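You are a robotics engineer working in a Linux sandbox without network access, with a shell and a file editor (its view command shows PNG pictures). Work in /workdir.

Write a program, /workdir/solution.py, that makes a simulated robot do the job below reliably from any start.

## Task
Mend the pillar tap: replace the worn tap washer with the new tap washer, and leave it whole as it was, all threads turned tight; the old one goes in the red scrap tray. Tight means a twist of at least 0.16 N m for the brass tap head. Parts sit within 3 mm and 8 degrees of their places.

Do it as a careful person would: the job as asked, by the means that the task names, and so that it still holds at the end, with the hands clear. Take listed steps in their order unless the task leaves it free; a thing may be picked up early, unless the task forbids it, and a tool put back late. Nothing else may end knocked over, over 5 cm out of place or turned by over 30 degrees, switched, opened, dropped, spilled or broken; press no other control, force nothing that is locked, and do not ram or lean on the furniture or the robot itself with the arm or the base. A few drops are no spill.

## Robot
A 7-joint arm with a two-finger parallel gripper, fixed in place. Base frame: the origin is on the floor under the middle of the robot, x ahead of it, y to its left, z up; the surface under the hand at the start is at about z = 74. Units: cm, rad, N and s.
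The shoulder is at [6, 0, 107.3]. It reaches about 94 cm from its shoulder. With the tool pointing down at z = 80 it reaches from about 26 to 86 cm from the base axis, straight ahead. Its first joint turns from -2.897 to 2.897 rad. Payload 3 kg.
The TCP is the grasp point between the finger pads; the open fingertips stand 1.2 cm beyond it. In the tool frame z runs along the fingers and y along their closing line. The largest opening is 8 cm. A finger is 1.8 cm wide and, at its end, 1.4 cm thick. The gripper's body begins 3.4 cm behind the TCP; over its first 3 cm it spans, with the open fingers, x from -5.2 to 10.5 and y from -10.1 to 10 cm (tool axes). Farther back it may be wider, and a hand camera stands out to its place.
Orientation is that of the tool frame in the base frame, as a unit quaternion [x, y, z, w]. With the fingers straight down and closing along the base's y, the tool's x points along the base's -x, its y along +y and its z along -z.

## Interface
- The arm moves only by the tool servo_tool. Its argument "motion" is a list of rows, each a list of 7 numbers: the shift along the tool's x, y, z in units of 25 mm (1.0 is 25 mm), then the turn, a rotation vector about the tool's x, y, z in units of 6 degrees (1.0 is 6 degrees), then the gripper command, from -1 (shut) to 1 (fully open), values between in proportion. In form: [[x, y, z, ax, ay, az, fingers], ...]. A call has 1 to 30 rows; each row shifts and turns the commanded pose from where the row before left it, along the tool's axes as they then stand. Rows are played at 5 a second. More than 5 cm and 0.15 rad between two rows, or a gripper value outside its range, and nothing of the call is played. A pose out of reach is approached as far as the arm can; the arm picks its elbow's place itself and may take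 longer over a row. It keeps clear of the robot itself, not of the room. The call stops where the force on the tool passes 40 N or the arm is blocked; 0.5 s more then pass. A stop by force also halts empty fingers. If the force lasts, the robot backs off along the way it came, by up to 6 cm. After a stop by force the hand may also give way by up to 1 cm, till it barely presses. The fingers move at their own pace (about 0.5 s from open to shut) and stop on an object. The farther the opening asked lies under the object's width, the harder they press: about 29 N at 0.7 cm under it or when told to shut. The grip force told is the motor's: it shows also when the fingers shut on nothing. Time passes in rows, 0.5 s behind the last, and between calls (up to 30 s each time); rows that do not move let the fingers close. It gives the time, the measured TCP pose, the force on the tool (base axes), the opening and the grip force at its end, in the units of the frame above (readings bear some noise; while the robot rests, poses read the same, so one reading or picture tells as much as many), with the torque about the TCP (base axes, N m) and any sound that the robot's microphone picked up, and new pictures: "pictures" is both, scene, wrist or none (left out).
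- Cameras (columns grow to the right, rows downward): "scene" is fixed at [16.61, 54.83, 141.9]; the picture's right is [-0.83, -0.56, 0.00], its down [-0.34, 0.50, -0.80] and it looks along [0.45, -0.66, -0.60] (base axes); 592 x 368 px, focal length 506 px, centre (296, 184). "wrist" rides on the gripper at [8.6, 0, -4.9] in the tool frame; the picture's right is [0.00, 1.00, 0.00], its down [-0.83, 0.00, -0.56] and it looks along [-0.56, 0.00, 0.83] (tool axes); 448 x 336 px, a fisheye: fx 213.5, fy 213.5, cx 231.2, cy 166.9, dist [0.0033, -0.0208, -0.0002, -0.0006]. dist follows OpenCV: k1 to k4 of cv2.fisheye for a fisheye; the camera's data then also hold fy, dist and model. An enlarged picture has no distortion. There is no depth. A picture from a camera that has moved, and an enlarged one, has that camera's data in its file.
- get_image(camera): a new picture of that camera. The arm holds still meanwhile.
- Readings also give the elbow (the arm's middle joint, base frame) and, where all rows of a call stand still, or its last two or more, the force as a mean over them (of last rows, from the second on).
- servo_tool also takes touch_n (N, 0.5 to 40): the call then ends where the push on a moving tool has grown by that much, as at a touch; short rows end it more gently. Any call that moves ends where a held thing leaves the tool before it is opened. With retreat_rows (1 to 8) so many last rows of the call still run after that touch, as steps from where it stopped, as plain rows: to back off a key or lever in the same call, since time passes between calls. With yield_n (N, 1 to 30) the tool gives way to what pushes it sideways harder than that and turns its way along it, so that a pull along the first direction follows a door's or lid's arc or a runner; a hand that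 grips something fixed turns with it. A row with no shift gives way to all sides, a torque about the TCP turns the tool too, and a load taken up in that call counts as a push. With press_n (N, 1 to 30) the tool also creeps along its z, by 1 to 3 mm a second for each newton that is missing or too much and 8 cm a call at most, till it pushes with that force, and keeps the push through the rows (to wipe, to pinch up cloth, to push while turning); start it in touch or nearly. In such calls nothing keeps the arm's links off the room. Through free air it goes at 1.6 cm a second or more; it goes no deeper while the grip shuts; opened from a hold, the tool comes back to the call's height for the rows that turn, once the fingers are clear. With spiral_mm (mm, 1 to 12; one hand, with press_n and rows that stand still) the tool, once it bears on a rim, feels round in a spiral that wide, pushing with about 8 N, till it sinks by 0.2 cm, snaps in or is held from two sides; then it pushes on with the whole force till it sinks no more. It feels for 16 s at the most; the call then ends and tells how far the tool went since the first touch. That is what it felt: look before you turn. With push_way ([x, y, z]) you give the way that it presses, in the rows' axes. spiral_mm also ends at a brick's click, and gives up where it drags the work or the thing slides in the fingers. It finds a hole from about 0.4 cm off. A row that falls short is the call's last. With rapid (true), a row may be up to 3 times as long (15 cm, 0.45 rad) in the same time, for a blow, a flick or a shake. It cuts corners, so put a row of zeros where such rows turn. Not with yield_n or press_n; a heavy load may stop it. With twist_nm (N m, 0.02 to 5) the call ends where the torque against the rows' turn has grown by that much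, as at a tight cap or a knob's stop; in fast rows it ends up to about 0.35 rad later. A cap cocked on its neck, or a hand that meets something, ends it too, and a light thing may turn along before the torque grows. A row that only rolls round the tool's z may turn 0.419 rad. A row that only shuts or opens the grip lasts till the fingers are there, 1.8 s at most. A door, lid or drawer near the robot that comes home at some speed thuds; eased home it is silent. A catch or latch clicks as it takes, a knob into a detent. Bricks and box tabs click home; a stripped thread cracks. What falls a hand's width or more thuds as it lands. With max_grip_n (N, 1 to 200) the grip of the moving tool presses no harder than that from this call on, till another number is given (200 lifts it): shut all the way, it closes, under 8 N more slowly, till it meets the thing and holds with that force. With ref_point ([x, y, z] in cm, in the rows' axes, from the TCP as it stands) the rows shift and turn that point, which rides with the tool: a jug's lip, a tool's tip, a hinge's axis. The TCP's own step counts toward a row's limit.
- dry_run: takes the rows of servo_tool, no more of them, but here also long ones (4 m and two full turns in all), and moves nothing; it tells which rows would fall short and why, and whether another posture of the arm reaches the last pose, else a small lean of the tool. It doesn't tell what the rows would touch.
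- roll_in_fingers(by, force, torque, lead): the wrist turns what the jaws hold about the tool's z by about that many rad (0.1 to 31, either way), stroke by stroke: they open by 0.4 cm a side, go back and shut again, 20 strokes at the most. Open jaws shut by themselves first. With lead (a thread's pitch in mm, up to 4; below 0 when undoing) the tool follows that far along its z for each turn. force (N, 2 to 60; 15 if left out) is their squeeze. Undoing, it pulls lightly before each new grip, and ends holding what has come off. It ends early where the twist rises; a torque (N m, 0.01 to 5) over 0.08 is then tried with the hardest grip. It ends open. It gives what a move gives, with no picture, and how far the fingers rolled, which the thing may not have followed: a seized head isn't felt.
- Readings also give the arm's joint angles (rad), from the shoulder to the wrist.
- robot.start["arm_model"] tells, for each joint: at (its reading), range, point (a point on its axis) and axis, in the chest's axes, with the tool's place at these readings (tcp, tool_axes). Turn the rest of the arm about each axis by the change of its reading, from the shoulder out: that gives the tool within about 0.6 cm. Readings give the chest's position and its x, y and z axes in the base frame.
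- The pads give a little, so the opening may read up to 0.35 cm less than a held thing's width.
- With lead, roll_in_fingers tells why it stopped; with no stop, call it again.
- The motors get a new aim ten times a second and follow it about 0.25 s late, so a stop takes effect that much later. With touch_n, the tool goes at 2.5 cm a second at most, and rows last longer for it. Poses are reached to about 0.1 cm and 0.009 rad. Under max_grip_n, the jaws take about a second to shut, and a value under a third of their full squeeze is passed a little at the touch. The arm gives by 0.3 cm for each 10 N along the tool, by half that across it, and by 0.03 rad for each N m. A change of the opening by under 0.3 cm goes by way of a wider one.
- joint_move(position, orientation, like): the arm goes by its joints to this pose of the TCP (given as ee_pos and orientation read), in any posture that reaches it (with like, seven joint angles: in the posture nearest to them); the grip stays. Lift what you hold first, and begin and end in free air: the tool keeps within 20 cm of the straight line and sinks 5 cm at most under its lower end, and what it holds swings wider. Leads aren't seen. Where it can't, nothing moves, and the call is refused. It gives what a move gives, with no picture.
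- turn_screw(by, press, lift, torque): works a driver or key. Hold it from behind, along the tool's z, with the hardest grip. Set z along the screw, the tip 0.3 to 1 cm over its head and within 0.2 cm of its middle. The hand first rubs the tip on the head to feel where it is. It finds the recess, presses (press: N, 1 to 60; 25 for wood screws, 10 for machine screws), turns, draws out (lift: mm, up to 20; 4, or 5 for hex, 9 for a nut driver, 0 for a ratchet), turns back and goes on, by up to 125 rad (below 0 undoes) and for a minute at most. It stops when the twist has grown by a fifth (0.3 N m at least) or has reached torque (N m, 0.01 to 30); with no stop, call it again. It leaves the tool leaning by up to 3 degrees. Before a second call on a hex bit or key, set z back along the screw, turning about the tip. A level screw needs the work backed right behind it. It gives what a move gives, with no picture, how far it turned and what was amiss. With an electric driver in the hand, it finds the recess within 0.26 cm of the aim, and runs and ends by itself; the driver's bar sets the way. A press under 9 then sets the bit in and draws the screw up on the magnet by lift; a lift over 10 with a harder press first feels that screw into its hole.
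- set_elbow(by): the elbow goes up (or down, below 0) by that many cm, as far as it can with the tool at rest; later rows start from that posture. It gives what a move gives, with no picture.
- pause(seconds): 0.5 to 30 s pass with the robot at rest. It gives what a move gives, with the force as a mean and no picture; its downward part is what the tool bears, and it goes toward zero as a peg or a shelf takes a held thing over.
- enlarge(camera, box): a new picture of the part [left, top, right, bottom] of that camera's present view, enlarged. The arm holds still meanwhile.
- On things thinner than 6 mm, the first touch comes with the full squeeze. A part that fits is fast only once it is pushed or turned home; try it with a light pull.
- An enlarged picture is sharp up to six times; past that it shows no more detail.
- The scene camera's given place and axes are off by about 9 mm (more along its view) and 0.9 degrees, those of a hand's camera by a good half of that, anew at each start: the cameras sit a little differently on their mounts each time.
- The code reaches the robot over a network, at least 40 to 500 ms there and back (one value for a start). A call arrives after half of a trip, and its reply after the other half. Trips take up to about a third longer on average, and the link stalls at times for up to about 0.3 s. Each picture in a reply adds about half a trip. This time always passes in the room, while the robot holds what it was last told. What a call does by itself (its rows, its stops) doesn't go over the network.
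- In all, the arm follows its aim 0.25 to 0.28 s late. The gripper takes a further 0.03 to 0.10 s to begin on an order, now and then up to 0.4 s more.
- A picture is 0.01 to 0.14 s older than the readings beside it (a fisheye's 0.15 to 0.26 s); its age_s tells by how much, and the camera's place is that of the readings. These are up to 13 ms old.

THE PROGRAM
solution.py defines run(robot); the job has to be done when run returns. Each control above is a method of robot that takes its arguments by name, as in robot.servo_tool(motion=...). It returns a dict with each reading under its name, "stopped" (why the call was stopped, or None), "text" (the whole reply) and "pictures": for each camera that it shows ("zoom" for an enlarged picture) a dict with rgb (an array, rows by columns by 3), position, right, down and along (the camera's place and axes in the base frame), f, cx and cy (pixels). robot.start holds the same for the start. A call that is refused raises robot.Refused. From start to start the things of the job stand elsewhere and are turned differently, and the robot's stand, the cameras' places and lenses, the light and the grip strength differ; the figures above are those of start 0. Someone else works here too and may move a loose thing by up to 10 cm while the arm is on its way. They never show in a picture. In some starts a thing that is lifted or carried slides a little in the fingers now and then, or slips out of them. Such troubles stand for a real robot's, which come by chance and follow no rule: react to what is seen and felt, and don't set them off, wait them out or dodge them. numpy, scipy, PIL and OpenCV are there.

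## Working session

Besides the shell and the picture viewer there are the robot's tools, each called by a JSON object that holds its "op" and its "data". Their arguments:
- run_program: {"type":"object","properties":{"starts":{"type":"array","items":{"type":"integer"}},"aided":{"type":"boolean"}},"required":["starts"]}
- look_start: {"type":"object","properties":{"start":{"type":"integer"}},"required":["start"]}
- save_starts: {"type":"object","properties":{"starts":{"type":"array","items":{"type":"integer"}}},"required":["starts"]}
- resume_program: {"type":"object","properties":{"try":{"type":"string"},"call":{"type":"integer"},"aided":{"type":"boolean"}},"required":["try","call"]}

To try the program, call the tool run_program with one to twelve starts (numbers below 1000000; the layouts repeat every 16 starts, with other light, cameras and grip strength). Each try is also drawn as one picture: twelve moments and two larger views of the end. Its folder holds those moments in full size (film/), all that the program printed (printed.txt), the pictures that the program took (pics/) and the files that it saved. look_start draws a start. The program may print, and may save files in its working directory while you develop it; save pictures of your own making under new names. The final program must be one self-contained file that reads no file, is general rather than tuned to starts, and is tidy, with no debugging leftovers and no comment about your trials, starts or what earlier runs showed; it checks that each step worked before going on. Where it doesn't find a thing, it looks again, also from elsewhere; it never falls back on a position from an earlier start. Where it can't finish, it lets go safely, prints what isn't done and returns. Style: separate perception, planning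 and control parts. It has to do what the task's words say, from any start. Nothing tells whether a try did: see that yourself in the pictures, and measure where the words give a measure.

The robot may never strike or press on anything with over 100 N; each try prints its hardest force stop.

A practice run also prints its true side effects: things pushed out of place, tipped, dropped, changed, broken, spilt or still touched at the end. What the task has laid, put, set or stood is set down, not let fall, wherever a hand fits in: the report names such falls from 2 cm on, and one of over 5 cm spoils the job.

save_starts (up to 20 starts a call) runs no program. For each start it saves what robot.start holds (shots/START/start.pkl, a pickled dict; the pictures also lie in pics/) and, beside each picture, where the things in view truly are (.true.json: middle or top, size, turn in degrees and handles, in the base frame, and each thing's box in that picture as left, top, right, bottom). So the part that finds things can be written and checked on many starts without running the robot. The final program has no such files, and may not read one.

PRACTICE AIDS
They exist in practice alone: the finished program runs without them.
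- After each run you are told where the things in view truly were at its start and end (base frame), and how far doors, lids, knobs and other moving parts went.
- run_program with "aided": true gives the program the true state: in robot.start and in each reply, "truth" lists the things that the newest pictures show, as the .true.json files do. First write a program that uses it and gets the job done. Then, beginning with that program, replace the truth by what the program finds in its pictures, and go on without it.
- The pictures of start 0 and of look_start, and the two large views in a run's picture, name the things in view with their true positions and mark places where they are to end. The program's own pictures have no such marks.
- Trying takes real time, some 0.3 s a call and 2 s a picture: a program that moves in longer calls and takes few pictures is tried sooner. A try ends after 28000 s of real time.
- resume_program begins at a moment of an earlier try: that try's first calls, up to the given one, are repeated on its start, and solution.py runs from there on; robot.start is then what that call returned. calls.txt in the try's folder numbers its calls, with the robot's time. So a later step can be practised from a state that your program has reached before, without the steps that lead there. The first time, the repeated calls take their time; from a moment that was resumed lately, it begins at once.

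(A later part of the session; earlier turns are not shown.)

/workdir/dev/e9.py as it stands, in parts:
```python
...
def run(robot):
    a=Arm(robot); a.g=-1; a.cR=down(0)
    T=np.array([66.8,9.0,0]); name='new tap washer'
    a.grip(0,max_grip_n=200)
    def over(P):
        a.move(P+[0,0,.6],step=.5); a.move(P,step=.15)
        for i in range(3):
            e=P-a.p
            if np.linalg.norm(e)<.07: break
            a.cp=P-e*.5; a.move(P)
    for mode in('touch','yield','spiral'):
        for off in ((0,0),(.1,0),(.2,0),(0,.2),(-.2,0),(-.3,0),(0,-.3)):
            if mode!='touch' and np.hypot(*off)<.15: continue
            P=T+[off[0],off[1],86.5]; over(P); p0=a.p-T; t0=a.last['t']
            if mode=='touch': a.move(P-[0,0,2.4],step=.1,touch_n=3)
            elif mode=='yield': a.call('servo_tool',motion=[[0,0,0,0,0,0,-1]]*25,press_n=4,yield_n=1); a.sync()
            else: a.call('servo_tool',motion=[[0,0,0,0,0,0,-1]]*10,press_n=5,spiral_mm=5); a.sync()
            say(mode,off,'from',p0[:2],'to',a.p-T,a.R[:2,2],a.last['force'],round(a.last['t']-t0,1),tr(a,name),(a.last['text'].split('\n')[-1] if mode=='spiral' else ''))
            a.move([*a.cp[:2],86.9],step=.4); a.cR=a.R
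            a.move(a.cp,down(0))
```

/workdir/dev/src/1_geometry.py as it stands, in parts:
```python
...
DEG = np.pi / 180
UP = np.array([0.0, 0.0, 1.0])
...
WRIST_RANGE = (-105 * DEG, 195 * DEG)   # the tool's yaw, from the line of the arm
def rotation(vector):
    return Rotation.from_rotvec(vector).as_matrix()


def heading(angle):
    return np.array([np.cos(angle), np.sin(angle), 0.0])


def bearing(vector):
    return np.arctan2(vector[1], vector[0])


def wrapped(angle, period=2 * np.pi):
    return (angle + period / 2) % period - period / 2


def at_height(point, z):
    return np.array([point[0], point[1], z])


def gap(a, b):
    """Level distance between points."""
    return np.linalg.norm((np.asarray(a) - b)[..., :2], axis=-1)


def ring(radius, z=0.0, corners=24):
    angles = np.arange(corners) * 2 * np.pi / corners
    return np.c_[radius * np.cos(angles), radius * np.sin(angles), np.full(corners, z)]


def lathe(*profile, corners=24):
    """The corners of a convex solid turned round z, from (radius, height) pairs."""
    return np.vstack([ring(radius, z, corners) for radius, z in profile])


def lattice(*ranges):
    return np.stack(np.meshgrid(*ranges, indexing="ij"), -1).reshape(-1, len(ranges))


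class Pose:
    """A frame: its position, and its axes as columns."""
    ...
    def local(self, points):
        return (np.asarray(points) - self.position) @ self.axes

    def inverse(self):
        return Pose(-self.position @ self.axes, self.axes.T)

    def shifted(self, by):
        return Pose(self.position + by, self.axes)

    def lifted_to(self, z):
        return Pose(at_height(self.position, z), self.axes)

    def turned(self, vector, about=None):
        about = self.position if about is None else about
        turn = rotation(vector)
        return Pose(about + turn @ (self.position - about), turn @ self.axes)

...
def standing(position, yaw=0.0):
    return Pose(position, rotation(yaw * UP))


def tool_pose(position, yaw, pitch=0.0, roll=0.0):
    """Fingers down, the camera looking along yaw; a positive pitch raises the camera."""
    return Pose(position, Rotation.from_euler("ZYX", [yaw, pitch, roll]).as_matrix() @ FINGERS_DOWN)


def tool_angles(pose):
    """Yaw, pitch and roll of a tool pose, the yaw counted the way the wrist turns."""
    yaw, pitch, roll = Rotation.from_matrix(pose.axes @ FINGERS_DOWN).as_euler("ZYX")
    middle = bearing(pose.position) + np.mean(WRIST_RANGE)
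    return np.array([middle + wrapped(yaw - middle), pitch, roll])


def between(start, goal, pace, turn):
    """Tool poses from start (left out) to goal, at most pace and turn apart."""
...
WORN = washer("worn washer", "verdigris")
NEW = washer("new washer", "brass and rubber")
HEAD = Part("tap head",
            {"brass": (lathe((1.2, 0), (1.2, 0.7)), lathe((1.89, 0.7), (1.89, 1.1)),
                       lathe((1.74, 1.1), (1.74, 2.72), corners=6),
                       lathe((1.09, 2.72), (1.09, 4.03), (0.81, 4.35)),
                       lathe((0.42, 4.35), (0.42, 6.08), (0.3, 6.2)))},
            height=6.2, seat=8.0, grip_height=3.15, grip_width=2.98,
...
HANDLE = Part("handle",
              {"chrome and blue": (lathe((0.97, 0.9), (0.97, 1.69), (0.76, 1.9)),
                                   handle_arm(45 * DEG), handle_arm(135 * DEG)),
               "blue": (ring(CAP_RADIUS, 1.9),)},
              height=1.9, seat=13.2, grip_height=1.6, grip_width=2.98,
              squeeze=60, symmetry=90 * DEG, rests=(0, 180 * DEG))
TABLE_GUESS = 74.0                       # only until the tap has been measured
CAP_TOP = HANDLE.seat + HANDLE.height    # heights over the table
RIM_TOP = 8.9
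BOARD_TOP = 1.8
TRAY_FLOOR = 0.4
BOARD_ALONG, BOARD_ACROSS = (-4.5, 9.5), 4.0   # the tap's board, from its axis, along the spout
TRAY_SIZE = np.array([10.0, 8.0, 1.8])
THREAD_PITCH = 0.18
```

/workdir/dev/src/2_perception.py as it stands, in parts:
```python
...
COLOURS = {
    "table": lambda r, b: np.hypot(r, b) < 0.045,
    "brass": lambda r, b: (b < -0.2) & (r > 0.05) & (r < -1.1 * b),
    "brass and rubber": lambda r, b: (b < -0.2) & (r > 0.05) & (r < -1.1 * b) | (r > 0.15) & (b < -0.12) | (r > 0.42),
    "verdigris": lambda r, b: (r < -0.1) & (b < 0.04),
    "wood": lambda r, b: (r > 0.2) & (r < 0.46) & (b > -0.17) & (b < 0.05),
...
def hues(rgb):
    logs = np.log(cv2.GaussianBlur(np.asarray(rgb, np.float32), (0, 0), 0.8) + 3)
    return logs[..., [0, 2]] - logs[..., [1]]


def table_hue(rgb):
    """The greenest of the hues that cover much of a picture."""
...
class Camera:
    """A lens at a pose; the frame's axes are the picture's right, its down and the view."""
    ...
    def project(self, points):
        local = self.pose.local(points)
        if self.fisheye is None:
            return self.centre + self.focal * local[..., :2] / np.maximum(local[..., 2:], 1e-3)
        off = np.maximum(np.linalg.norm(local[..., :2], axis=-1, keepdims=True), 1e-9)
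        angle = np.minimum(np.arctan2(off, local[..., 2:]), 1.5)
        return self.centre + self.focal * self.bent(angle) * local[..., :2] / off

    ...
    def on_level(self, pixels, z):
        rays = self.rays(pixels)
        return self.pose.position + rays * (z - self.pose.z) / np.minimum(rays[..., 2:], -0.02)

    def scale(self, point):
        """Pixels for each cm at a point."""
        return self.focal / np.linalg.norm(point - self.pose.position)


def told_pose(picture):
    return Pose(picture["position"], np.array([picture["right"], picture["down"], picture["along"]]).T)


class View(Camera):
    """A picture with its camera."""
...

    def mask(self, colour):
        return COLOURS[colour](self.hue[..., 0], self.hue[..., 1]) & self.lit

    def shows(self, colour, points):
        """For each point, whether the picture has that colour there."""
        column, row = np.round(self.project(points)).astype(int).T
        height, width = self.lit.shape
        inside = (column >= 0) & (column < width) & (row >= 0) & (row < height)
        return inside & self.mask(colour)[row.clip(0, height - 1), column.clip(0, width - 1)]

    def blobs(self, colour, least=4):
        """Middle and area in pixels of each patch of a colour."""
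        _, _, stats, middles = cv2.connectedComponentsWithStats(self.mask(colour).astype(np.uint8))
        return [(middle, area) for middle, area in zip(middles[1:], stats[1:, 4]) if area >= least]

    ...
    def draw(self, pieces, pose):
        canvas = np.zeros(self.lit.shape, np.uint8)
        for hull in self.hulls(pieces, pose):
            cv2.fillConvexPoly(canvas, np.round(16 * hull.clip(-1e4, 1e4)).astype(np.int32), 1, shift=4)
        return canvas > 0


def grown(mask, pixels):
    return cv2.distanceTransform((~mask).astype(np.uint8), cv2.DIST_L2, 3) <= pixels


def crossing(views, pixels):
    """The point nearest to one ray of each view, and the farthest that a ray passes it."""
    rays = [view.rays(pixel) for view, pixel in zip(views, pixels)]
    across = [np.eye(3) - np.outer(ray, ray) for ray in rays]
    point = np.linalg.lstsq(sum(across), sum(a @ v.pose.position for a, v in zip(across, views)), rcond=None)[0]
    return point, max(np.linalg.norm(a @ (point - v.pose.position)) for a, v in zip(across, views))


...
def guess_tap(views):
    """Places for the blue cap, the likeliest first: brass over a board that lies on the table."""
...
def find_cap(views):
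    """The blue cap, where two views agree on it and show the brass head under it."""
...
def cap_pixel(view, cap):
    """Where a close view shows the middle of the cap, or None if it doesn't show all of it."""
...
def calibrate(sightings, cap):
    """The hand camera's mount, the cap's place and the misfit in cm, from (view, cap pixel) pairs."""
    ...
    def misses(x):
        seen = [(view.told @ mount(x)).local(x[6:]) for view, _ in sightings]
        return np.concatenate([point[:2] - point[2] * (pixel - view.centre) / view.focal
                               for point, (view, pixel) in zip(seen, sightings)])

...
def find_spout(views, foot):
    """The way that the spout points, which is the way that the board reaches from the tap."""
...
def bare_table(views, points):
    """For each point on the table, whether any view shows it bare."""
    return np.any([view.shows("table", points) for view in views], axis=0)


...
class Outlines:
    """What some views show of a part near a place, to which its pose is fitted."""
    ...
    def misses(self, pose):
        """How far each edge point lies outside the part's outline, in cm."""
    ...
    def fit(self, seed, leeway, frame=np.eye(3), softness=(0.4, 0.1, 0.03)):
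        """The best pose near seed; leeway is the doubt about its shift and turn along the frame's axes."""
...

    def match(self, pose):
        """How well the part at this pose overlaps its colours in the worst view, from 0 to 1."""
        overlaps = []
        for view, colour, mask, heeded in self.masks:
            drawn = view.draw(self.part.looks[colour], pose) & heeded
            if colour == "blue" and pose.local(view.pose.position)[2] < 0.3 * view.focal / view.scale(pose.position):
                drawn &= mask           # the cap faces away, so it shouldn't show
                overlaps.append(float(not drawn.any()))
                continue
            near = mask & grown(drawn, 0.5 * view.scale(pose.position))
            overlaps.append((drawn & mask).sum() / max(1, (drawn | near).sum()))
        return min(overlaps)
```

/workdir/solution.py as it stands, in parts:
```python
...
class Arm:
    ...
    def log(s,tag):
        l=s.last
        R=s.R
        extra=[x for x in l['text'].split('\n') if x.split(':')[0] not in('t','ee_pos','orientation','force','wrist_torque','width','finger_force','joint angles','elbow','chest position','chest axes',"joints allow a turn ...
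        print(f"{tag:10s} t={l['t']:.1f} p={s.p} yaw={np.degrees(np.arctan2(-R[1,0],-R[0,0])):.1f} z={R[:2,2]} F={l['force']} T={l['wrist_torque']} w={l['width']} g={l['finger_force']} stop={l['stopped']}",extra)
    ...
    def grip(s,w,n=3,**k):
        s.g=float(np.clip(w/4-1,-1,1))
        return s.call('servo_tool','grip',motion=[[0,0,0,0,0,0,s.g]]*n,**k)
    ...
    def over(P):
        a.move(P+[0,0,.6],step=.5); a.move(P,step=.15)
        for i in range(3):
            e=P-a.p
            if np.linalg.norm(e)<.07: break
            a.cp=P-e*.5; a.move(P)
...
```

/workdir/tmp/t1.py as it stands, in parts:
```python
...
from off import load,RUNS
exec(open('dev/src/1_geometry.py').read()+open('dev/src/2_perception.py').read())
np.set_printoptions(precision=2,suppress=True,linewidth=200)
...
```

View /workdir/tmp/a.png

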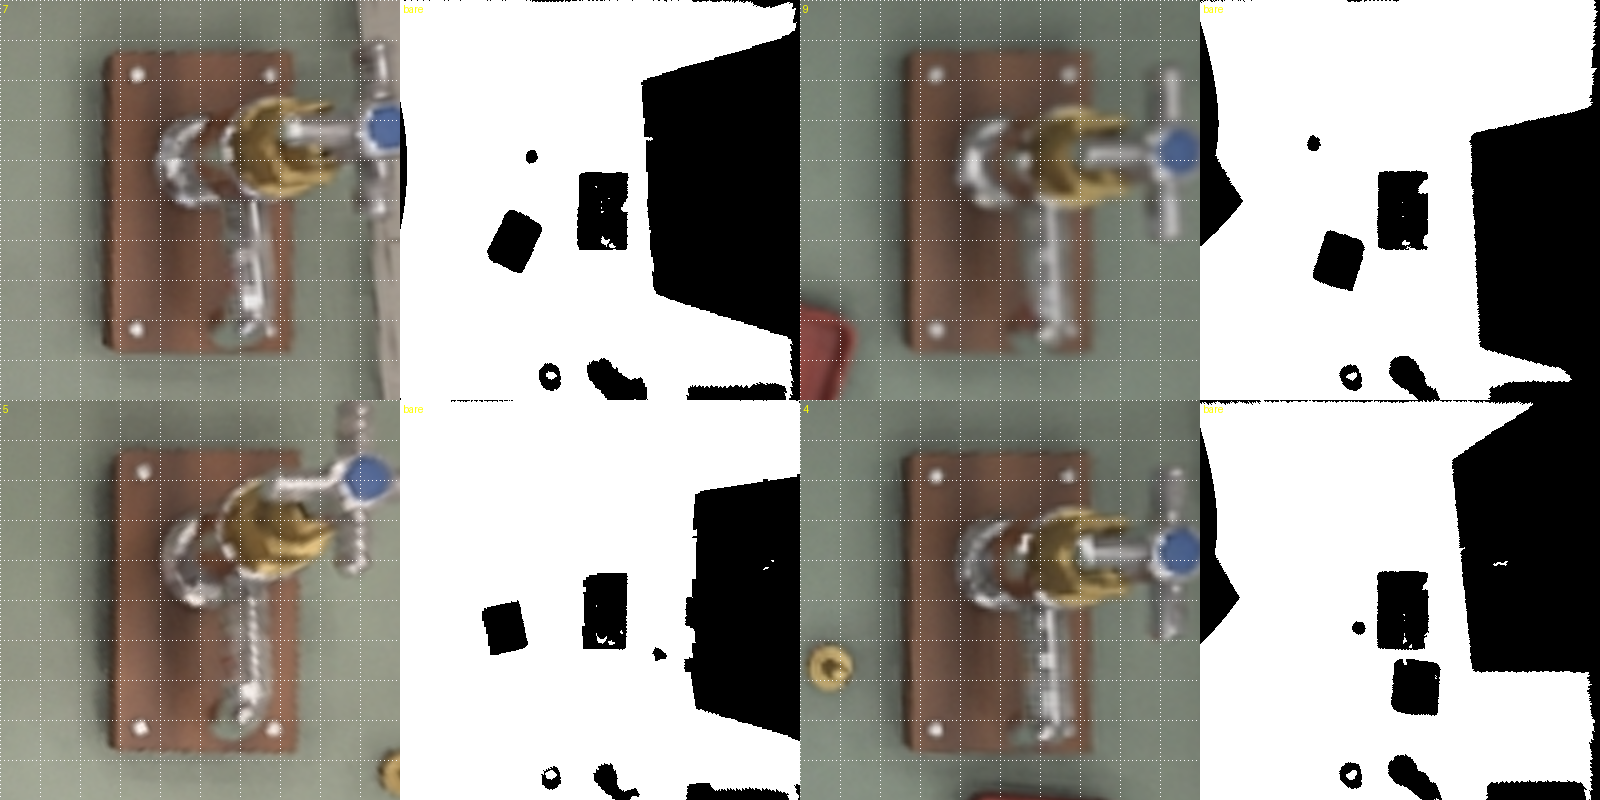

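```bash
cd /workdir && python - <<'E'
import re
p='dev/src/1_geometry.py'; s=open(p).read()
s=s.replace("(-4.5, 9.5), 4.0 ","(-5.5, 9.5), 4.5 ")
open(p,'w').write(s)
p='dev/src/2_perception.py'; s=open(p).read()
i=s.index("    def match(self, pose):")
s=s[:i]+'''    def match(self, pose):
        """How well the part at this pose overlaps its colours in the worst view, from 0 to 1."""
        overlaps = []
        for view, colour, mask, heeded in self.masks:
            eye = pose.local(view.pose.position)
            capped = "blue" in self.part.looks and eye[2] > 0.3 * np.linalg.norm(eye)
            drawn = view.draw(self.part.looks[colour], pose) & heeded
            near = mask & grown(drawn, 0.5 * view.scale(pose.position))
            if colour == "blue" and not capped:
                overlaps.append(1 - (drawn & mask).sum() / max(1, drawn.sum()))
            elif colour != "blue" and capped:      # the cap vouches for it, whatever grey lies behind
                overlaps.append(np.sqrt((drawn & mask).sum() / max(1, drawn.sum())))
            else:
                overlaps.append((drawn & mask).sum() / max(1, (drawn | near).sum()))
        return min(overlaps)


GOOD_MATCH = 0.75
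FREE = np.array([0.6, 0.6, 0.6, 0.2, 0.2, 0.3])


def patches(part, view, z):
    """Pixels where the part may be: patches of its colours that are of about its size."""
    found = []
    for colour, pieces in part.looks.items():
        size = np.prod(np.ptp(np.vstack(pieces), axis=0)[:2])
        found += [pixel for pixel, area in view.blobs(colour)
                  if 0.15 < area / view.scale(view.on_level(pixel, z)) ** 2 / size < 2.5]
    return found


def resting_poses(part, middle):
    """The part round a middle, in each way that it may rest."""
    for tilt in part.rests:
        on_axis = abs(np.sin(tilt)) < 0.1
        for yaw in np.arange(0, part.symmetry if on_axis else 2 * np.pi, 30 * DEG):
            axes = rotation(yaw * UP) @ rotation([0, tilt, 0])
            yield Pose(middle - axes @ part.middle, axes)


def estimate_pose(part, views, near, expected, blind):
    """The part's pose from two close views, or None; the expected pose is tried first."""
    if expected is not None:
        outlines = Outlines(part, views, expected.place(part.middle), part.size + 0.7, blind=blind)
        pose = outlines.fit(expected, FREE)
        if outlines.match(pose) > GOOD_MATCH + 0.05:
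            return pose
    pairs = itertools.product(*(patches(part, view, near[2]) for view in views))
    middles = [middle for middle, miss in (crossing(views, pair) for pair in pairs) if miss < 1.0]
    for middle in sorted(middles, key=lambda middle: gap(middle, near))[:3]:
        outlines = Outlines(part, views, middle, part.size + 1.2, blind=blind)
        rough = [outlines.fit(seed, 2 * FREE, softness=(0.5,)) for seed in resting_poses(part, middle)]
        rough.sort(key=outlines.match, reverse=True)
        pose = max((outlines.fit(seed, 2 * FREE, softness=(0.1, 0.03)) for seed in rough[:3]), key=outlines.match)
        if outlines.match(pose) > GOOD_MATCH:
            return pose
    return None


def handle_on_tap(views, cap):
    """The pose of the handle under a cap whose place is known."""
    foot = cap - HANDLE.height * UP
    outlines = Outlines(HANDLE, views, foot + HANDLE.middle, HANDLE.size + 0.5, ["chrome and blue"])
    return min((standing(foot, yaw) for yaw in np.arange(0, HANDLE.symmetry, DEG)),
               key=lambda pose: np.log1p((outlines.misses(pose) / 0.05) ** 2).sum())


def estimate_grip(part, view, tool, grip):
    """The pose of a held part in the tool's frame, or None. It can only shift and swing between the pads."""
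    expected = tool @ grip
    outlines = Outlines(part, [view], expected.place(part.middle), part.size + 1.5, list(part.looks)[-1:])
    leeway = np.array([0.05 if part is HANDLE else 0.15, 0.05, 0.3, 0.01, 0.06, 0.01])
    pose = outlines.fit(expected, leeway, tool.axes)
    if outlines.match(pose) < GOOD_MATCH:
        seeds = [expected.turned(swing * tool.axes[:, 1], tool.position).shifted(slide * tool.axes[:, 2])
                 for swing in np.arange(-90, 91, 30) * DEG for slide in (0, 1)]
        pose = max((outlines.fit(seed, 4 * leeway, tool.axes) for seed in seeds), key=outlines.match)
    return tool.inverse() @ pose if outlines.match(pose) > 0.6 else None
'''
s=s.replace('''    def mask(self, colour):
        return COLOURS''','''    def remount(self, mount):
        self.pose = self.told @ mount

    def mask(self, colour):
        return COLOURS''')
open(p,'w').write(s)
E
cat > dev/src/3_planning.py <<'E'


# ======================================================================== planning

# The hand's body, camera, rear block and wrist, as boxes (low corner, high corner) in the tool's frame.
HAND = np.array([[[-3.0, -10.2, -11.0], [3.0, 10.2, -3.4]], [[3.0, -2.1, -9.5], [11.6, 2.1, -3.4]],
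                 [[-5.3, -3.0, -9.5], [-3.0, 3.0, -3.4]], [[-8.0, -8.0, -30.0], [8.0, 8.0, -11.0]]])
REACH = (33.0, 83.0)
LOOK_HEIGHT = 18.0       # of the tool over the table
HIGH = 32.0              # clear of the leaflets


def finger_boxes(opening):
    side = opening / 2
    boxes = np.array([[[-0.9, side, -1.2], [0.9, side + 1.4, 1.2]], [[-1.1, side, -3.4], [1.1, side + 2.6, -1.2]]])
    return np.vstack([boxes, np.sort(boxes * [1, -1, 1], axis=1)])


def open_width(width):
    return min(8.0, width + 1.8)


def box_distance(boxes, points):
    if not len(points):
        return np.inf
    outside = np.maximum(np.maximum(boxes[:, :1] - points, points - boxes[:, 1:]), 0)
    return np.sqrt((outside ** 2).sum(2).min())


def lowest_corner(boxes, tool):
    up = tool.axes[2]
    return tool.z + np.minimum(boxes[:, 0] * up, boxes[:, 1] * up).sum(1).min()


def within_reach(point, limit=REACH[1]):
    radius = gap(point, 0)
    return at_height(point * np.clip(radius, REACH[0], limit) / radius, point[2])


def wrist_allows(tool):
    return WRIST_RANGE[0] <= tool_angles(tool)[0] - bearing(tool.position) <= WRIST_RANGE[1]


def survey_poses(point, table):
    """High poses from which the hand's camera sees the table round a point."""
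    way = bearing(point)
    return [tool_pose(within_reach(at_height(point - back * heading(way), table + HIGH), 76), way + turn * DEG)
            for back, turn in ((16, 0), (3, -80), (3, 80))]


def calibration_poses(cap):
    """Poses that show the cap from near and far, from all sides and in all parts of the picture."""
    way = bearing(cap)
    stations = [(0, 0, 13, 80, 0, 0), (0, 0, 3, 160, 0, 0), (0, 0, 3, 80, 0, 0), (3, 5, 8, 40, 0, 0),
                (0, 0, 5, 0, 0, 20), (0, 0, 5, 0, -20, 0), (-3, 0, 7, 0, 18, 0), (0, 0, 5, -40, 0, -20),
                (0, 0, 3, -80, 0, 0), (0, 0, 2, 0, 0, 0)]
    return [tool_pose(standing(cap, way + yaw * DEG).place([ahead, left, up]), way + yaw * DEG, pitch * DEG, roll * DEG)
            for ahead, left, up, yaw, pitch, roll in stations]


def screwed(pose, angle):
    """A pose on the tap's axis, carried along the thread; a positive angle undoes."""
    return pose.turned(angle * UP).shifted(THREAD_PITCH * angle / (2 * np.pi) * UP)


def nearest_turn(part, pose, yaw):
    """The same pose of an upright part, with the one of its like turns that is nearest to a yaw."""
    return pose @ standing([0, 0, 0], part.symmetry * np.round(wrapped(yaw - pose.yaw) / part.symmetry))


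def tool_at(part, pose, pitch=0.0):
    """The tool at a part's grip, its yaw being the part's."""
    return pose @ tool_pose(part.grip_height * UP, 0, pitch)


@dataclass
class Grasp:
    tool: Pose
    width: float
    squeeze: float


class Bench:
    """What stands where on the table, and the room that this leaves the hand."""

    def __init__(self, tap, views):
        self.tap = tap                    # at the table under its axis, x along the spout
        self.table = tap.z
        self.tray = None
        self.parts = {part: standing(tap.position + part.seat * UP) for part in (WORN, HEAD, HANDLE)}
        for view in views:
            self.tray = find_tray(view, self.table) or self.tray
        places = [place for view in views for pixel in patches(NEW, view, self.table + 1)
                  for place in [at_height(view.on_level(pixel, self.table + 1), self.table)]
                  if view.shows("table", place + ring(3.0)).mean() > 0.6]
        if places:
            self.parts[NEW] = standing(max(places, key=lambda place: (gap(places, place) < 2).sum()))
        self.map_clutter(views)

    def map_clutter(self, views):
        """Takes whatever else covers the table to rise steeply behind its near edge, as a leaflet does."""
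        cells = np.array([self.tap.position + ring(radius, corners=240) for radius in np.arange(1.0, 55.0)])
        flat = cells.reshape(-1, 3)
        known = self.over_board(flat, 1.5) | self.over_tray(flat, 2.0)
        if NEW in self.parts:
            known |= gap(flat, self.parts[NEW].position) < 3
        covered = ~(bare_table(views, flat) | known).reshape(cells.shape[:2])
        depth = np.zeros(covered.shape)
        for index in range(1, len(depth)):
            depth[index] = (depth[index - 1] + 1) * covered[index]
        self.open_cells = cells[~covered]
        self.clutter = (cells + np.minimum(1.9 * depth - 1, 27)[..., None] * UP)[covered]

    def over_board(self, points, margin=0.0):
        along, across, _ = self.tap.local(points).T
        return (along > BOARD_ALONG[0] - margin) & (along < BOARD_ALONG[1] + margin) & (abs(across) < BOARD_ACROSS + margin)

    def over_tray(self, points, margin=0.0):
        if self.tray is None:
            return np.zeros(np.shape(points)[:-1], bool)
        return (np.abs(self.tray.local(points))[..., :2] < TRAY_SIZE[:2] / 2 + margin).all(-1)

    def on_tap(self, part, pose):
        middle = pose.place(part.middle)
        return gap(middle, self.tap.position) < 10 and middle[2] > self.table + 6.5

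    def bore(self):
        """The hollow of the open tap, whose wall mirrors the washers."""
        return [self.tap.place(lathe((1.45, WORN.seat), (1.45, RIM_TOP)))]

    def obstacles(self, without=None):
        column = lathe(*[(2.1, z) for z in np.linspace(BOARD_TOP, RIM_TOP, 8)], corners=12)
        spout = lattice(np.arange(3.0, 9.5), [-0.9, 0, 0.9], [6.0, 7.5, 8.7])
        bend = lattice(np.arange(5.0, 9.5), [-0.6, 0.6], [9.7])
        board = lattice(np.arange(BOARD_ALONG[0], BOARD_ALONG[1] + 0.1), np.arange(-BOARD_ACROSS, BOARD_ACROSS + 0.1),
                        [BOARD_TOP])
        points = [self.clutter, self.tap.place(np.vstack([column, spout, bend, board]))]
        points += [pose.place(part.points) for part, pose in self.parts.items() if part is not without]
        if self.tray is not None:
            top = lattice(np.linspace(-0.5, 0.5, 21), np.linspace(-0.5, 0.5, 17), [0.5, 1.0])
            points.append(self.tray.place(top[np.abs(top[:, :2]).max(1) > 0.49] * TRAY_SIZE))
        return np.vstack(points)

    def room(self, tool, boxes, obstacles):
        """The least distance from some boxes that ride with the tool to the table and the obstacles."""
        near = obstacles[gap(obstacles, tool.position) < 26]
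        return min(box_distance(boxes, tool.local(near)), lowest_corner(boxes, tool) - self.table)

    def ease(self, tool, opening, obstacles):
        """How freely the hand comes down to a pose; None where it doesn't fit."""
        way_in = [tool.shifted(rise * UP) for rise in (0, 2, 5, 9)]
        body = min(self.room(pose, HAND, obstacles) for pose in way_in)
        fingers = min(self.room(pose, finger_boxes(opening), obstacles) for pose in way_in)
        if body < 0.3 or fingers < 0.1 or not wrist_allows(tool):
            return None
        swing = abs(tool_angles(tool)[0] - bearing(tool.position) - 20 * DEG)
        return min(body, 3.0) + min(fingers, 1.0) - 0.15 * swing

    def route(self, start, goal, opening, load=None):
        """Up, across and down, with the hand and its load (points in the tool's frame) clear of all."""
        boxes = np.vstack([HAND, finger_boxes(opening)])
        if load is not None:
            boxes = np.vstack([boxes, [[load.min(0), load.max(0)]]])
        obstacles = self.obstacles()
        z = max(start.z, goal.z)
        while z < self.table + HIGH:
            across = between(start.lifted_to(z), goal.lifted_to(z), 2.0, 0.2)
            at_ends = min(self.room(end.lifted_to(z), boxes, obstacles) for end in (start, goal))
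            if min(self.room(pose, boxes, obstacles) for pose in across) > np.clip(at_ends - 0.3, 0.5, 1.5):
                break
            z += 1.5
        return [start.lifted_to(z), goal.lifted_to(z), goal]

    def viewpoints(self, point, without=None):
        """Two poses with room for the hand that show a point from different sides, nothing in between."""
        obstacles = self.obstacles(without)
        screens = obstacles[(gap(obstacles, point) < 15) & (obstacles[:, 2] > point[2] + 1.5)]
        boxes = np.vstack([HAND, finger_boxes(6.0)])
        options = []
        for turn in np.arange(-90, 181, 30) * DEG:
            tool = tool_pose(within_reach(at_height(point, max(self.table + LOOK_HEIGHT, point[2] + 5))),
                             bearing(point) + turn)
            while tool.z < self.table + HIGH and self.room(tool, boxes, obstacles) < 1.2:
                tool = tool.shifted(2 * UP)
            sight = point + np.linspace(0.1, 0.9, 12)[:, None] * (tool.place([8.6, 0, -4.9]) - point)
            view = np.linalg.norm(screens[:, None] - sight, axis=2).min(initial=3.5)
            options.append((view - 0.1 * tool.z - 0.2 * abs(turn - 20 * DEG), turn, tool))
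        pairs = [pair for pair in itertools.combinations(options, 2) if 80 * DEG < pair[1][1] - pair[0][1] < 160 * DEG]
        return [tool for _, _, tool in max(pairs, key=lambda pair: pair[0][0] + pair[1][0])]

    def free_spots(self, near):
        """Places to put a part down, the nearest first, well away from everything else."""
        obstacles = self.obstacles()
        spots = self.tap.position + lattice(np.arange(-36, 37, 2.0), np.arange(-36, 37, 2.0), [0])
        spots = spots[(gap(spots, 0) > REACH[0] + 4) & (gap(spots, 0) < REACH[1] - 5)]
        space = np.array([gap(obstacles, spot).min() for spot in spots])
        costs = gap(spots, near) + 5 * np.maximum(11 - space, 0)
        return spots[np.argsort(costs)][space[np.argsort(costs)] > 5]

    def grasps(self, part, pose, goal=None):
        """Ways to take a part, the best first. With a goal, the wrist must also suit that pose of the part."""
        obstacles = self.obstacles(part)
        options = []
        for spin in np.arange(0, 2 * np.pi - 0.01, part.symmetry):
            turn = standing([0, 0, 0], spin)
            tool = tool_at(part, pose @ turn)
            ease = self.ease(tool, open_width(part.grip_width), obstacles)
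            if ease is not None and (goal is None or wrist_allows(tool_at(part, goal @ turn))):
                options.append((ease, Grasp(tool, part.grip_width, part.squeeze)))
        return [grasp for _, grasp in sorted(options, key=lambda option: -option[0])]

    def set_downs(self, part, grip, spot):
        """Tool poses that stand a held part on a spot as upright as the hand allows, the best first."""
        obstacles = self.obstacles()
        options = []
        for turn, pitch in itertools.product(np.arange(-90, 181, 15) * DEG, np.arange(-4, 9) * 7.5 * DEG):
            tool = tool_pose(spot, bearing(spot) + turn, pitch)
            held = tool @ grip
            if abs(pitch) > 0.01 and held.tilt > (tool_pose(spot, 0) @ grip).tilt - 3 * DEG:
                continue
            tool = tool.shifted(at_height(spot - held.position, spot[2] - held.place(part.points)[:, 2].min()))
            ease = self.ease(tool, open_width(part.grip_width), obstacles)
            if ease is not None:
                options.append((ease - 20 * held.tilt, tool))
        return [tool for _, tool in sorted(options, key=lambda option: -option[0])]
E
cat > dev/src/4_control.py <<'E'


# ========================================================================= control

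class Mishap(Exception):
    """Something went wrong that another try may put right."""


class Arm:
    """Moves the hand by rows of servo_tool, and keeps track of the pose that it was told."""

    def __init__(self, robot):
        self.robot = robot
        self.reading = robot.start
        self.aim = self.pose
        self.fingers = 1.0
        self.holding = False

    @property
    def pose(self):
        return Pose(self.reading["ee_pos"], Rotation.from_quat(self.reading["orientation"]).as_matrix())

    @property
    def width(self):
        return self.reading["width"]

    def rows(self, poses):
        rows = []
        for before, after in zip([self.aim] + poses, poses):
            step = before.inverse() @ after
            turn = Rotation.from_matrix(step.axes).as_rotvec()
            rows.append(np.r_[step.position / 2.5, turn / (6 * DEG), self.fingers].tolist())
        return rows

    def play(self, poses, **options):
        """One call. Returns why it was stopped, if it was."""
        self.reading = self.robot.servo_tool(motion=self.rows(poses), **options)
        stop = self.reading["stopped"] or ""
        self.aim = self.pose if stop or "press_n" in options else poses[-1]
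        if self.holding and (self.width < 0.3 or "left the tool" in stop):
            self.holding = False
            raise Mishap("the part slipped out of the fingers")
        return stop

    def move(self, goal, pace=4.0, turn=0.13, **guards):
        """Goes to a pose. Returns False where one of the guards (touch_n, twist_nm) ended the move."""
        poses = between(self.aim, goal, pace, turn)
        while poses:
            stop = self.play(poses[:30], **guards)
            if stop and guards and "left the tool" not in stop:
                return False
            if stop and "left the tool" not in stop:
                raise Mishap(f"the arm was held up ({stop})")
            poses = between(self.aim, goal, pace, turn) if stop else poses[30:]
        return True

    def reaches(self, route):
        poses = [pose for start, goal in zip([self.aim] + route, route) for pose in between(start, goal, 30, 1.0)]
        return "short" not in self.robot.dry_run(motion=self.rows(poses))["text"]

    def settle(self, goal):
        """Creeps to a pose in free air, and takes up what the joints' friction leaves over."""
        self.move(goal, pace=0.5)
        for _ in range(3):
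            miss = goal.position - self.pose.position
            twist = Rotation.from_matrix(goal.axes @ self.pose.axes.T).as_rotvec()
            if np.linalg.norm(miss) < 0.07 and np.linalg.norm(twist) < 0.012:
                break
            self.aim = goal.shifted(-0.6 * miss).turned(-0.6 * twist)
            self.move(goal)

    def press(self, force, seconds=5, **options):
        """Pushes along the fingers, giving way to the side."""
        self.play([self.aim] * int(5 * seconds), press_n=force, **(options or {"yield_n": 1}))

    def open(self, width, now=True):
        self.fingers = float(np.clip(width / 4 - 1, -1, 1))
        self.holding = False
        if now:
            self.play([self.aim])

    def close(self, squeeze):
        self.fingers = -1.0
        self.play([self.aim] * 3, max_grip_n=squeeze)
        self.holding = self.width > 0.3


class Eyes:
    """Takes pictures and hands them out as views."""

    def __init__(self, robot, arm):
        self.robot, self.arm = robot, arm
        self.lens = robot.start["pictures"]["wrist"]
        self.on_tool = arm.pose.inverse() @ told_pose(self.lens)
        self.hues = {name: table_hue(picture["rgb"]) for name, picture in robot.start["pictures"].items()}
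        self.mounts = {name: Pose([0, 0, 0]) for name in self.hues}

    def view(self, picture, camera):
        return View(picture, self.hues[camera], self.mounts[camera])

    def overview(self, camera="wrist"):
        return self.view(self.robot.get_image(camera=camera)["pictures"][camera], camera)

    def close_up(self, point, radius):
        camera = Camera(self.lens, self.arm.pose @ self.on_tool @ self.mounts["wrist"])
        size = np.array(np.shape(self.lens["rgb"])[1::-1]) - 1
        half = np.clip(radius * camera.scale(point), 37, size[1] / 2 - 1)
        middle = np.clip(camera.project(point), half, size - half)
        box = np.r_[middle - half, middle + half].round().astype(int).tolist()
        return self.view(self.robot.enlarge(camera="wrist", box=box)["pictures"]["zoom"], "wrist")
E
cat > dev/src/5_job.py <<'E'


# ============================================================================= job

TRIES = 8
TIGHT = 0.36             # N m; well over the least that counts as tight


class Job:
    def __init__(self, robot):
        self.robot = robot
        self.arm = Arm(robot)
        self.eyes = Eyes(robot, self.arm)
        self.bench = None
        self.homes = {}      # part: its pose in the whole tap
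        self.lost = {}       # part: where it was last known to be
        self.held = None     # the part in the hand,
        self.grip = None     # and its pose in the tool's frame

    def run(self):
        steps = [("find the tap", self.find_tap),
                 ("take the handle off", self.take_handle_off),
                 ("take the head out", self.take_head_out),
                 ("put the worn washer in the scrap tray", self.scrap_worn_washer),
                 ("put the new washer in", self.fit_new_washer),
                 ("screw the head in tight", self.fit_head),
                 ("push the handle on", self.fit_handle),
                 ("see that the worn washer is still in the tray", self.scrap_worn_washer)]
        while steps and self.persist(*steps[0]):
            steps.pop(0)
        self.withdraw()
        print("Not done: " + "; ".join(name for name, _ in steps) if steps else "The tap is mended.")

    def persist(self, name, step):
        """Tries a step, with the hand emptied before each new try."""
        for _ in range(TRIES):
            try:
                self.empty_hand()
                step()
                return True
            except (Mishap, self.robot.Refused) as trouble:
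                print(f"While trying to {name}: {trouble}")
        return False

    def empty_hand(self):
        """Notes a part that has slipped out as lost, and puts down one that is still held."""
        if self.held is None:
            return
        if not self.arm.holding:
            self.lost[self.held] = self.arm.pose.position
            self.held = None
        elif self.lifts_freely():
            self.park()
        else:
            self.release()

    def withdraw(self):
        try:
            self.empty_hand()
            table = self.bench.table if self.bench else TABLE_GUESS
            self.arm.move(self.arm.aim.lifted_to(max(self.arm.aim.z, table + HIGH)), pace=2.0)
        except (Mishap, self.robot.Refused) as trouble:
            print(f"While letting go: {trouble}")

    # ---- the steps

    def find_tap(self):
        """Finds the tap, and measures it and the hand camera's mount on the handle's blue cap."""
        views, cap = self.search_tap()
        self.bench = self.map_bench(views, cap)
        sightings = []
        boxes = np.vstack([HAND, finger_boxes(8.0)])
        for tool in calibration_poses(cap):
            if len(sightings) < 3:
                tool = tool.shifted(1.5 * UP)
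            if self.bench.room(tool, boxes, self.bench.obstacles()) < 0.7 or not self.arm.reaches([tool]):
                continue
            self.travel(tool)
            view = self.eyes.close_up(cap - 0.5 * UP, 4.0)
            pixel = cap_pixel(view, cap)
            if pixel is not None:
                sightings.append((view, pixel))
        if len(sightings) < 6:
            raise Mishap("the blue cap doesn't show from close by")
        mount, cap, misfit = calibrate(sightings, cap)
        if misfit > 0.1:
            raise Mishap("the views of the blue cap don't agree")
        self.eyes.mounts["wrist"] = mount
        close_ups = [view for view, _ in sightings]
        for view in views + close_ups:
            view.remount(mount)
        self.bench = self.map_bench(views, cap)
        self.homes[HANDLE] = self.bench.parts[HANDLE] = handle_on_tap(close_ups, cap)

    def take_handle_off(self):
        pose = self.locate(HANDLE)
        if self.bench.on_tap(HANDLE, pose):
            self.take(HANDLE, pose, self.homes[HANDLE])
            self.lift()
            self.park()
            self.confirm(HANDLE, lambda pose: not self.bench.on_tap(HANDLE, pose), "is still on the tap")

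    def take_head_out(self):
        pose = self.locate(HEAD)
        self.homes.setdefault(HEAD, standing(self.bench.tap.position + HEAD.seat * UP, pose.yaw))
        if self.bench.on_tap(HEAD, pose):
            if self.in_thread(pose):
                self.unscrew(pose)
            else:
                self.take(HEAD, pose)
            self.lift()
            self.park()
            self.confirm(HEAD, lambda pose: not self.bench.on_tap(HEAD, pose), "is still on the tap")

    def scrap_worn_washer(self):
        if WORN not in self.lost and self.bench.over_tray(self.bench.parts[WORN].position, -0.5):
            self.lost[WORN] = self.find_tray().position
            self.confirm(WORN, self.in_tray, "isn't in the tray")
            return
        self.take(WORN, self.locate(WORN))
        self.lift()
        for _ in range(TRIES):
            tray = self.find_tray()
            if self.set_down(tray.position + TRAY_FLOOR * UP, lambda: gap(self.find_tray(False).position, tray.position) < 1):
                break
        self.confirm(WORN, self.in_tray, "isn't in the tray")

    def fit_new_washer(self):
        home = standing(self.bench.tap.position + NEW.seat * UP)

        def seated(pose):
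            top = pose.place(NEW.height * UP) - home.place(NEW.height * UP)
            return abs(top[2]) < 0.25 and gap(top, 0) < 0.35

        pose = self.locate(NEW)
        if seated(pose):
            return
        self.fetch(NEW, pose)
        home = standing(home.position, (tool_pose(home.position, bearing(home.position)) @ self.grip).yaw)
        self.offer(home, RIM_TOP - NEW.seat)
        self.push_home(home, 0.15)
        self.release()
        self.confirm(NEW, seated, "isn't seated")

    def fit_head(self):
        home = self.homes[HEAD]
        pose = self.locate(HEAD)
        if not self.in_thread(pose):
            self.confirm(NEW, lambda pose: gap(pose.position, home.position) < 0.5, "has left its seat")
            self.fetch(HEAD, pose, home)
            self.offer(home, NEW.seat + NEW.height - HEAD.seat)
            self.push_home(home, 0.7)
            pose = self.arm.pose @ self.grip
        self.screw_in(standing(at_height(home.position, pose.z), pose.yaw))
        self.release()
        self.confirm(HEAD, lambda pose: abs(pose.z - home.z) < 0.2, "isn't down on its seat")

    def fit_handle(self):
        home = self.homes[HANDLE]

        def in_place(pose):
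            return (np.linalg.norm(pose.position - home.position) < 0.15 and pose.tilt < 5 * DEG
                    and abs(wrapped(pose.yaw - home.yaw, HANDLE.symmetry)) < 5 * DEG)

        self.fetch(HANDLE, self.locate(HANDLE), home)
        self.offer(home, HEAD.seat + HEAD.height - HANDLE.seat)
        self.push_home(home, 0.6)
        self.arm.move(self.arm.aim.shifted(-1.0 * UP), pace=0.1, touch_n=10)
        self.release()
        self.confirm(HANDLE, in_place, "isn't in its place")

    # ---- looking

    def search_tap(self):
        """Views from round the tap and the rough place of its cap; sweeps the table if no picture shows it."""
        arm, eyes = self.arm, self.eyes
        first = [eyes.overview("wrist"), eyes.overview("scene")]
        arm.move(arm.aim.lifted_to(max(arm.aim.z, TABLE_GUESS + HIGH)))
        tried = []
        for way in [None] + [angle * DEG for angle in (0, 45, 90, -45, -90)]:
            if way is not None:
                arm.move(tool_pose(at_height(45 * heading(way), TABLE_GUESS + HIGH + 5), way))
                first = [eyes.overview("wrist"), eyes.overview("scene")]
            for guess in guess_tap(first)[:3]:
                if any(gap(guess, other) < 6 for other in tried):
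                    continue
                tried.append(guess)
                views = []
                for tool in survey_poses(guess, TABLE_GUESS):
                    arm.move(tool)
                    views.append(eyes.overview())
                cap = find_cap(views)
                if cap is not None and gap(cap, guess) < 12:
                    return first[:1] + views, cap
        raise Mishap("no tap is in sight")

    @staticmethod
    def map_bench(views, cap):
        foot = cap - CAP_TOP * UP
        return Bench(standing(foot, find_spout(views, foot)), views)

    def look_round(self):
        """Overviews from here, then from higher up and from other places."""
        yield self.eyes.overview()
        yield self.eyes.overview("scene")
        tap = self.bench.tap.position
        side = 22 * heading(bearing(tap) + np.pi / 2)
        for point in (self.arm.aim.position, tap, 0.75 * tap + side, 0.75 * tap - side):
            for tool in survey_poses(point, self.bench.table):
                self.travel(tool)
                yield self.eyes.overview()

    def find_tray(self, go=True):
        bench = self.bench
        if go and bench.tray is not None:
            self.travel(bench.viewpoints(bench.tray.position)[0])
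        for view in self.look_round():
            tray = find_tray(view, bench.table)
            if tray is not None:
                bench.tray = tray
                return tray
        raise Mishap("the scrap tray isn't in sight")

    def locate(self, part):
        """The part's pose, looked for where it should be, and then wherever its colours show."""
        bench = self.bench
        expected = bench.parts.get(part)
        near = self.lost.pop(part, None)
        if near is None and expected is not None:
            near = expected.place(part.middle)
            pose = self.inspect(part, near, expected)
            if pose is not None:
                return pose
        near = self.lost[part] = bench.tap.position if near is None else near
        bench.parts.pop(part, None)
        self.travel(bench.viewpoints(at_height(near, bench.table))[0])
        tried = []
        for view in self.look_round():
            places = [view.on_level(pixel, bench.table + 1.2) for pixel in patches(part, view, bench.table + 1.2)]
            places = [place for place in places if gap(bench.open_cells, place).min() < 1.5
                      and not any(gap(place, pose.place(other.middle)) < 1.5 for other, pose in bench.parts.items())]
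            places.append(bench.tap.position + (part.seat + part.middle[2]) * UP)
            for place in sorted(places, key=lambda place: gap(place, near) + 2 * (place[2] - bench.table))[:4]:
                if all(np.linalg.norm(place - other) > 2 for other in tried):
                    tried.append(place)
                    pose = self.inspect(part, place)
                    if pose is not None:
                        del self.lost[part]
                        return pose
        raise Mishap(f"the {part.name} isn't in sight")

    def inspect(self, part, near, expected=None):
        """Measures the part's pose near a place, from two sides."""
        bench = self.bench
        views = []
        for tool in sorted(bench.viewpoints(near, None), key=lambda tool: abs(tool_angles(tool)[0] - tool_angles(self.arm.aim)[0])):
            self.travel(tool)
            views.append(self.eyes.close_up(near, part.size + (1.5 if expected else 3.5)))
        pose = estimate_pose(part, views, near, expected, bench.bore() if part in (WORN, NEW) else ())
        if pose is None:
            return None
        if pose.tilt < 6 * DEG:
            top = pose.place(part.grip_height * UP)
            pose = standing(top - part.grip_height * UP, pose.yaw)
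            pose = nearest_turn(part, pose, (expected or self.homes.get(part, pose)).yaw)
        bench.parts[part] = pose
        return pose

    def confirm(self, part, test, fault):
        if not test(self.locate(part)):
            raise Mishap(f"the {part.name} {fault}")

    def in_tray(self, pose):
        return self.bench.over_tray(pose.place(WORN.middle), -0.8) and pose.z < self.bench.table + 2

    def in_thread(self, pose):
        seat = self.bench.tap.position + HEAD.seat * UP
        return gap(pose.position, seat) < 0.4 and pose.z - seat[2] < 0.75

    def check_still(self, part, pose):
        """Makes sure that a part is still at the pose that was measured."""
        if self.bench.on_tap(part, pose):
            return
        middle = pose.place(part.middle)
        outlines = Outlines(part, [self.eyes.close_up(middle, part.size + 1)], middle, part.size + 0.5)
        now = outlines.fit(pose, np.array([0.3, 0.3, 0.01, 0.01, 0.01, 0.05]))
        if outlines.match(now) < 0.6 or gap(now.position, pose.position) > 0.25:
            raise Mishap(f"the {part.name} has moved")

    def check_grip(self):
        """Looks how the held part sits in the fingers now."""
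        part, tool = self.held, self.arm.pose
        view = self.eyes.close_up((tool @ self.grip).place(part.middle), part.size + 1)
        self.grip = estimate_grip(part, view, tool, self.grip) or self.grip

    # ---- handling

    def travel(self, goal):
        arm = self.arm
        load = self.grip.place(self.held.points) if self.held else None
        for pose in self.bench.route(arm.aim, goal, arm.width if self.held else 4 * arm.fingers + 4, load):
            if np.abs(pose.position - arm.aim.position).max() > 0.01 or not np.allclose(pose.axes, arm.aim.axes, atol=1e-3):
                arm.move(pose, pace=2.5 if self.held else 4.0)

    def take(self, part, pose, goal=None):
        for grasp in self.bench.grasps(part, pose, goal)[:8]:
            if self.arm.reaches([self.arm.aim.lifted_to(self.bench.table + LOOK_HEIGHT),
                                 grasp.tool.lifted_to(self.bench.table + LOOK_HEIGHT), grasp.tool]):
                return self.grasp(part, pose, grasp)
        raise Mishap(f"the hand doesn't fit round the {part.name}")

    def grasp(self, part, pose, grasp):
        arm, tool = self.arm, grasp.tool
        arm.open(open_width(grasp.width))
        clear = pose.place(part.points)[:, 2].max() + 2.0 - tool.z
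        self.travel(tool.shifted((clear + 1.5) * UP))
        self.check_still(part, pose)
        arm.settle(tool.shifted(clear * UP))
        if not arm.move(tool, pace=0.5, touch_n=6):
            arm.move(arm.aim.shifted(clear * UP), pace=1.0)
            raise Mishap(f"the fingers met something on their way to the {part.name}")
        arm.settle(tool)
        self.check_still(part, pose)
        self.shut_on(part, pose, grasp)

    def shut_on(self, part, pose, grasp):
        arm = self.arm
        miss = grasp.tool.local(arm.pose.position) * [part is not HANDLE, 0, 1]
        arm.close(grasp.squeeze)
        if abs(arm.width - grasp.width) > 0.3:
            arm.open(open_width(max(arm.width, grasp.width)))
            raise Mishap(f"the fingers didn't shut on the {part.name}")
        self.held, self.grip = part, (grasp.tool.inverse() @ pose).shifted(-miss)
        self.bench.parts.pop(part, None)

    def lift(self):
        """Draws the held part straight up, slowly while it may still be in the tap."""
        arm = self.arm
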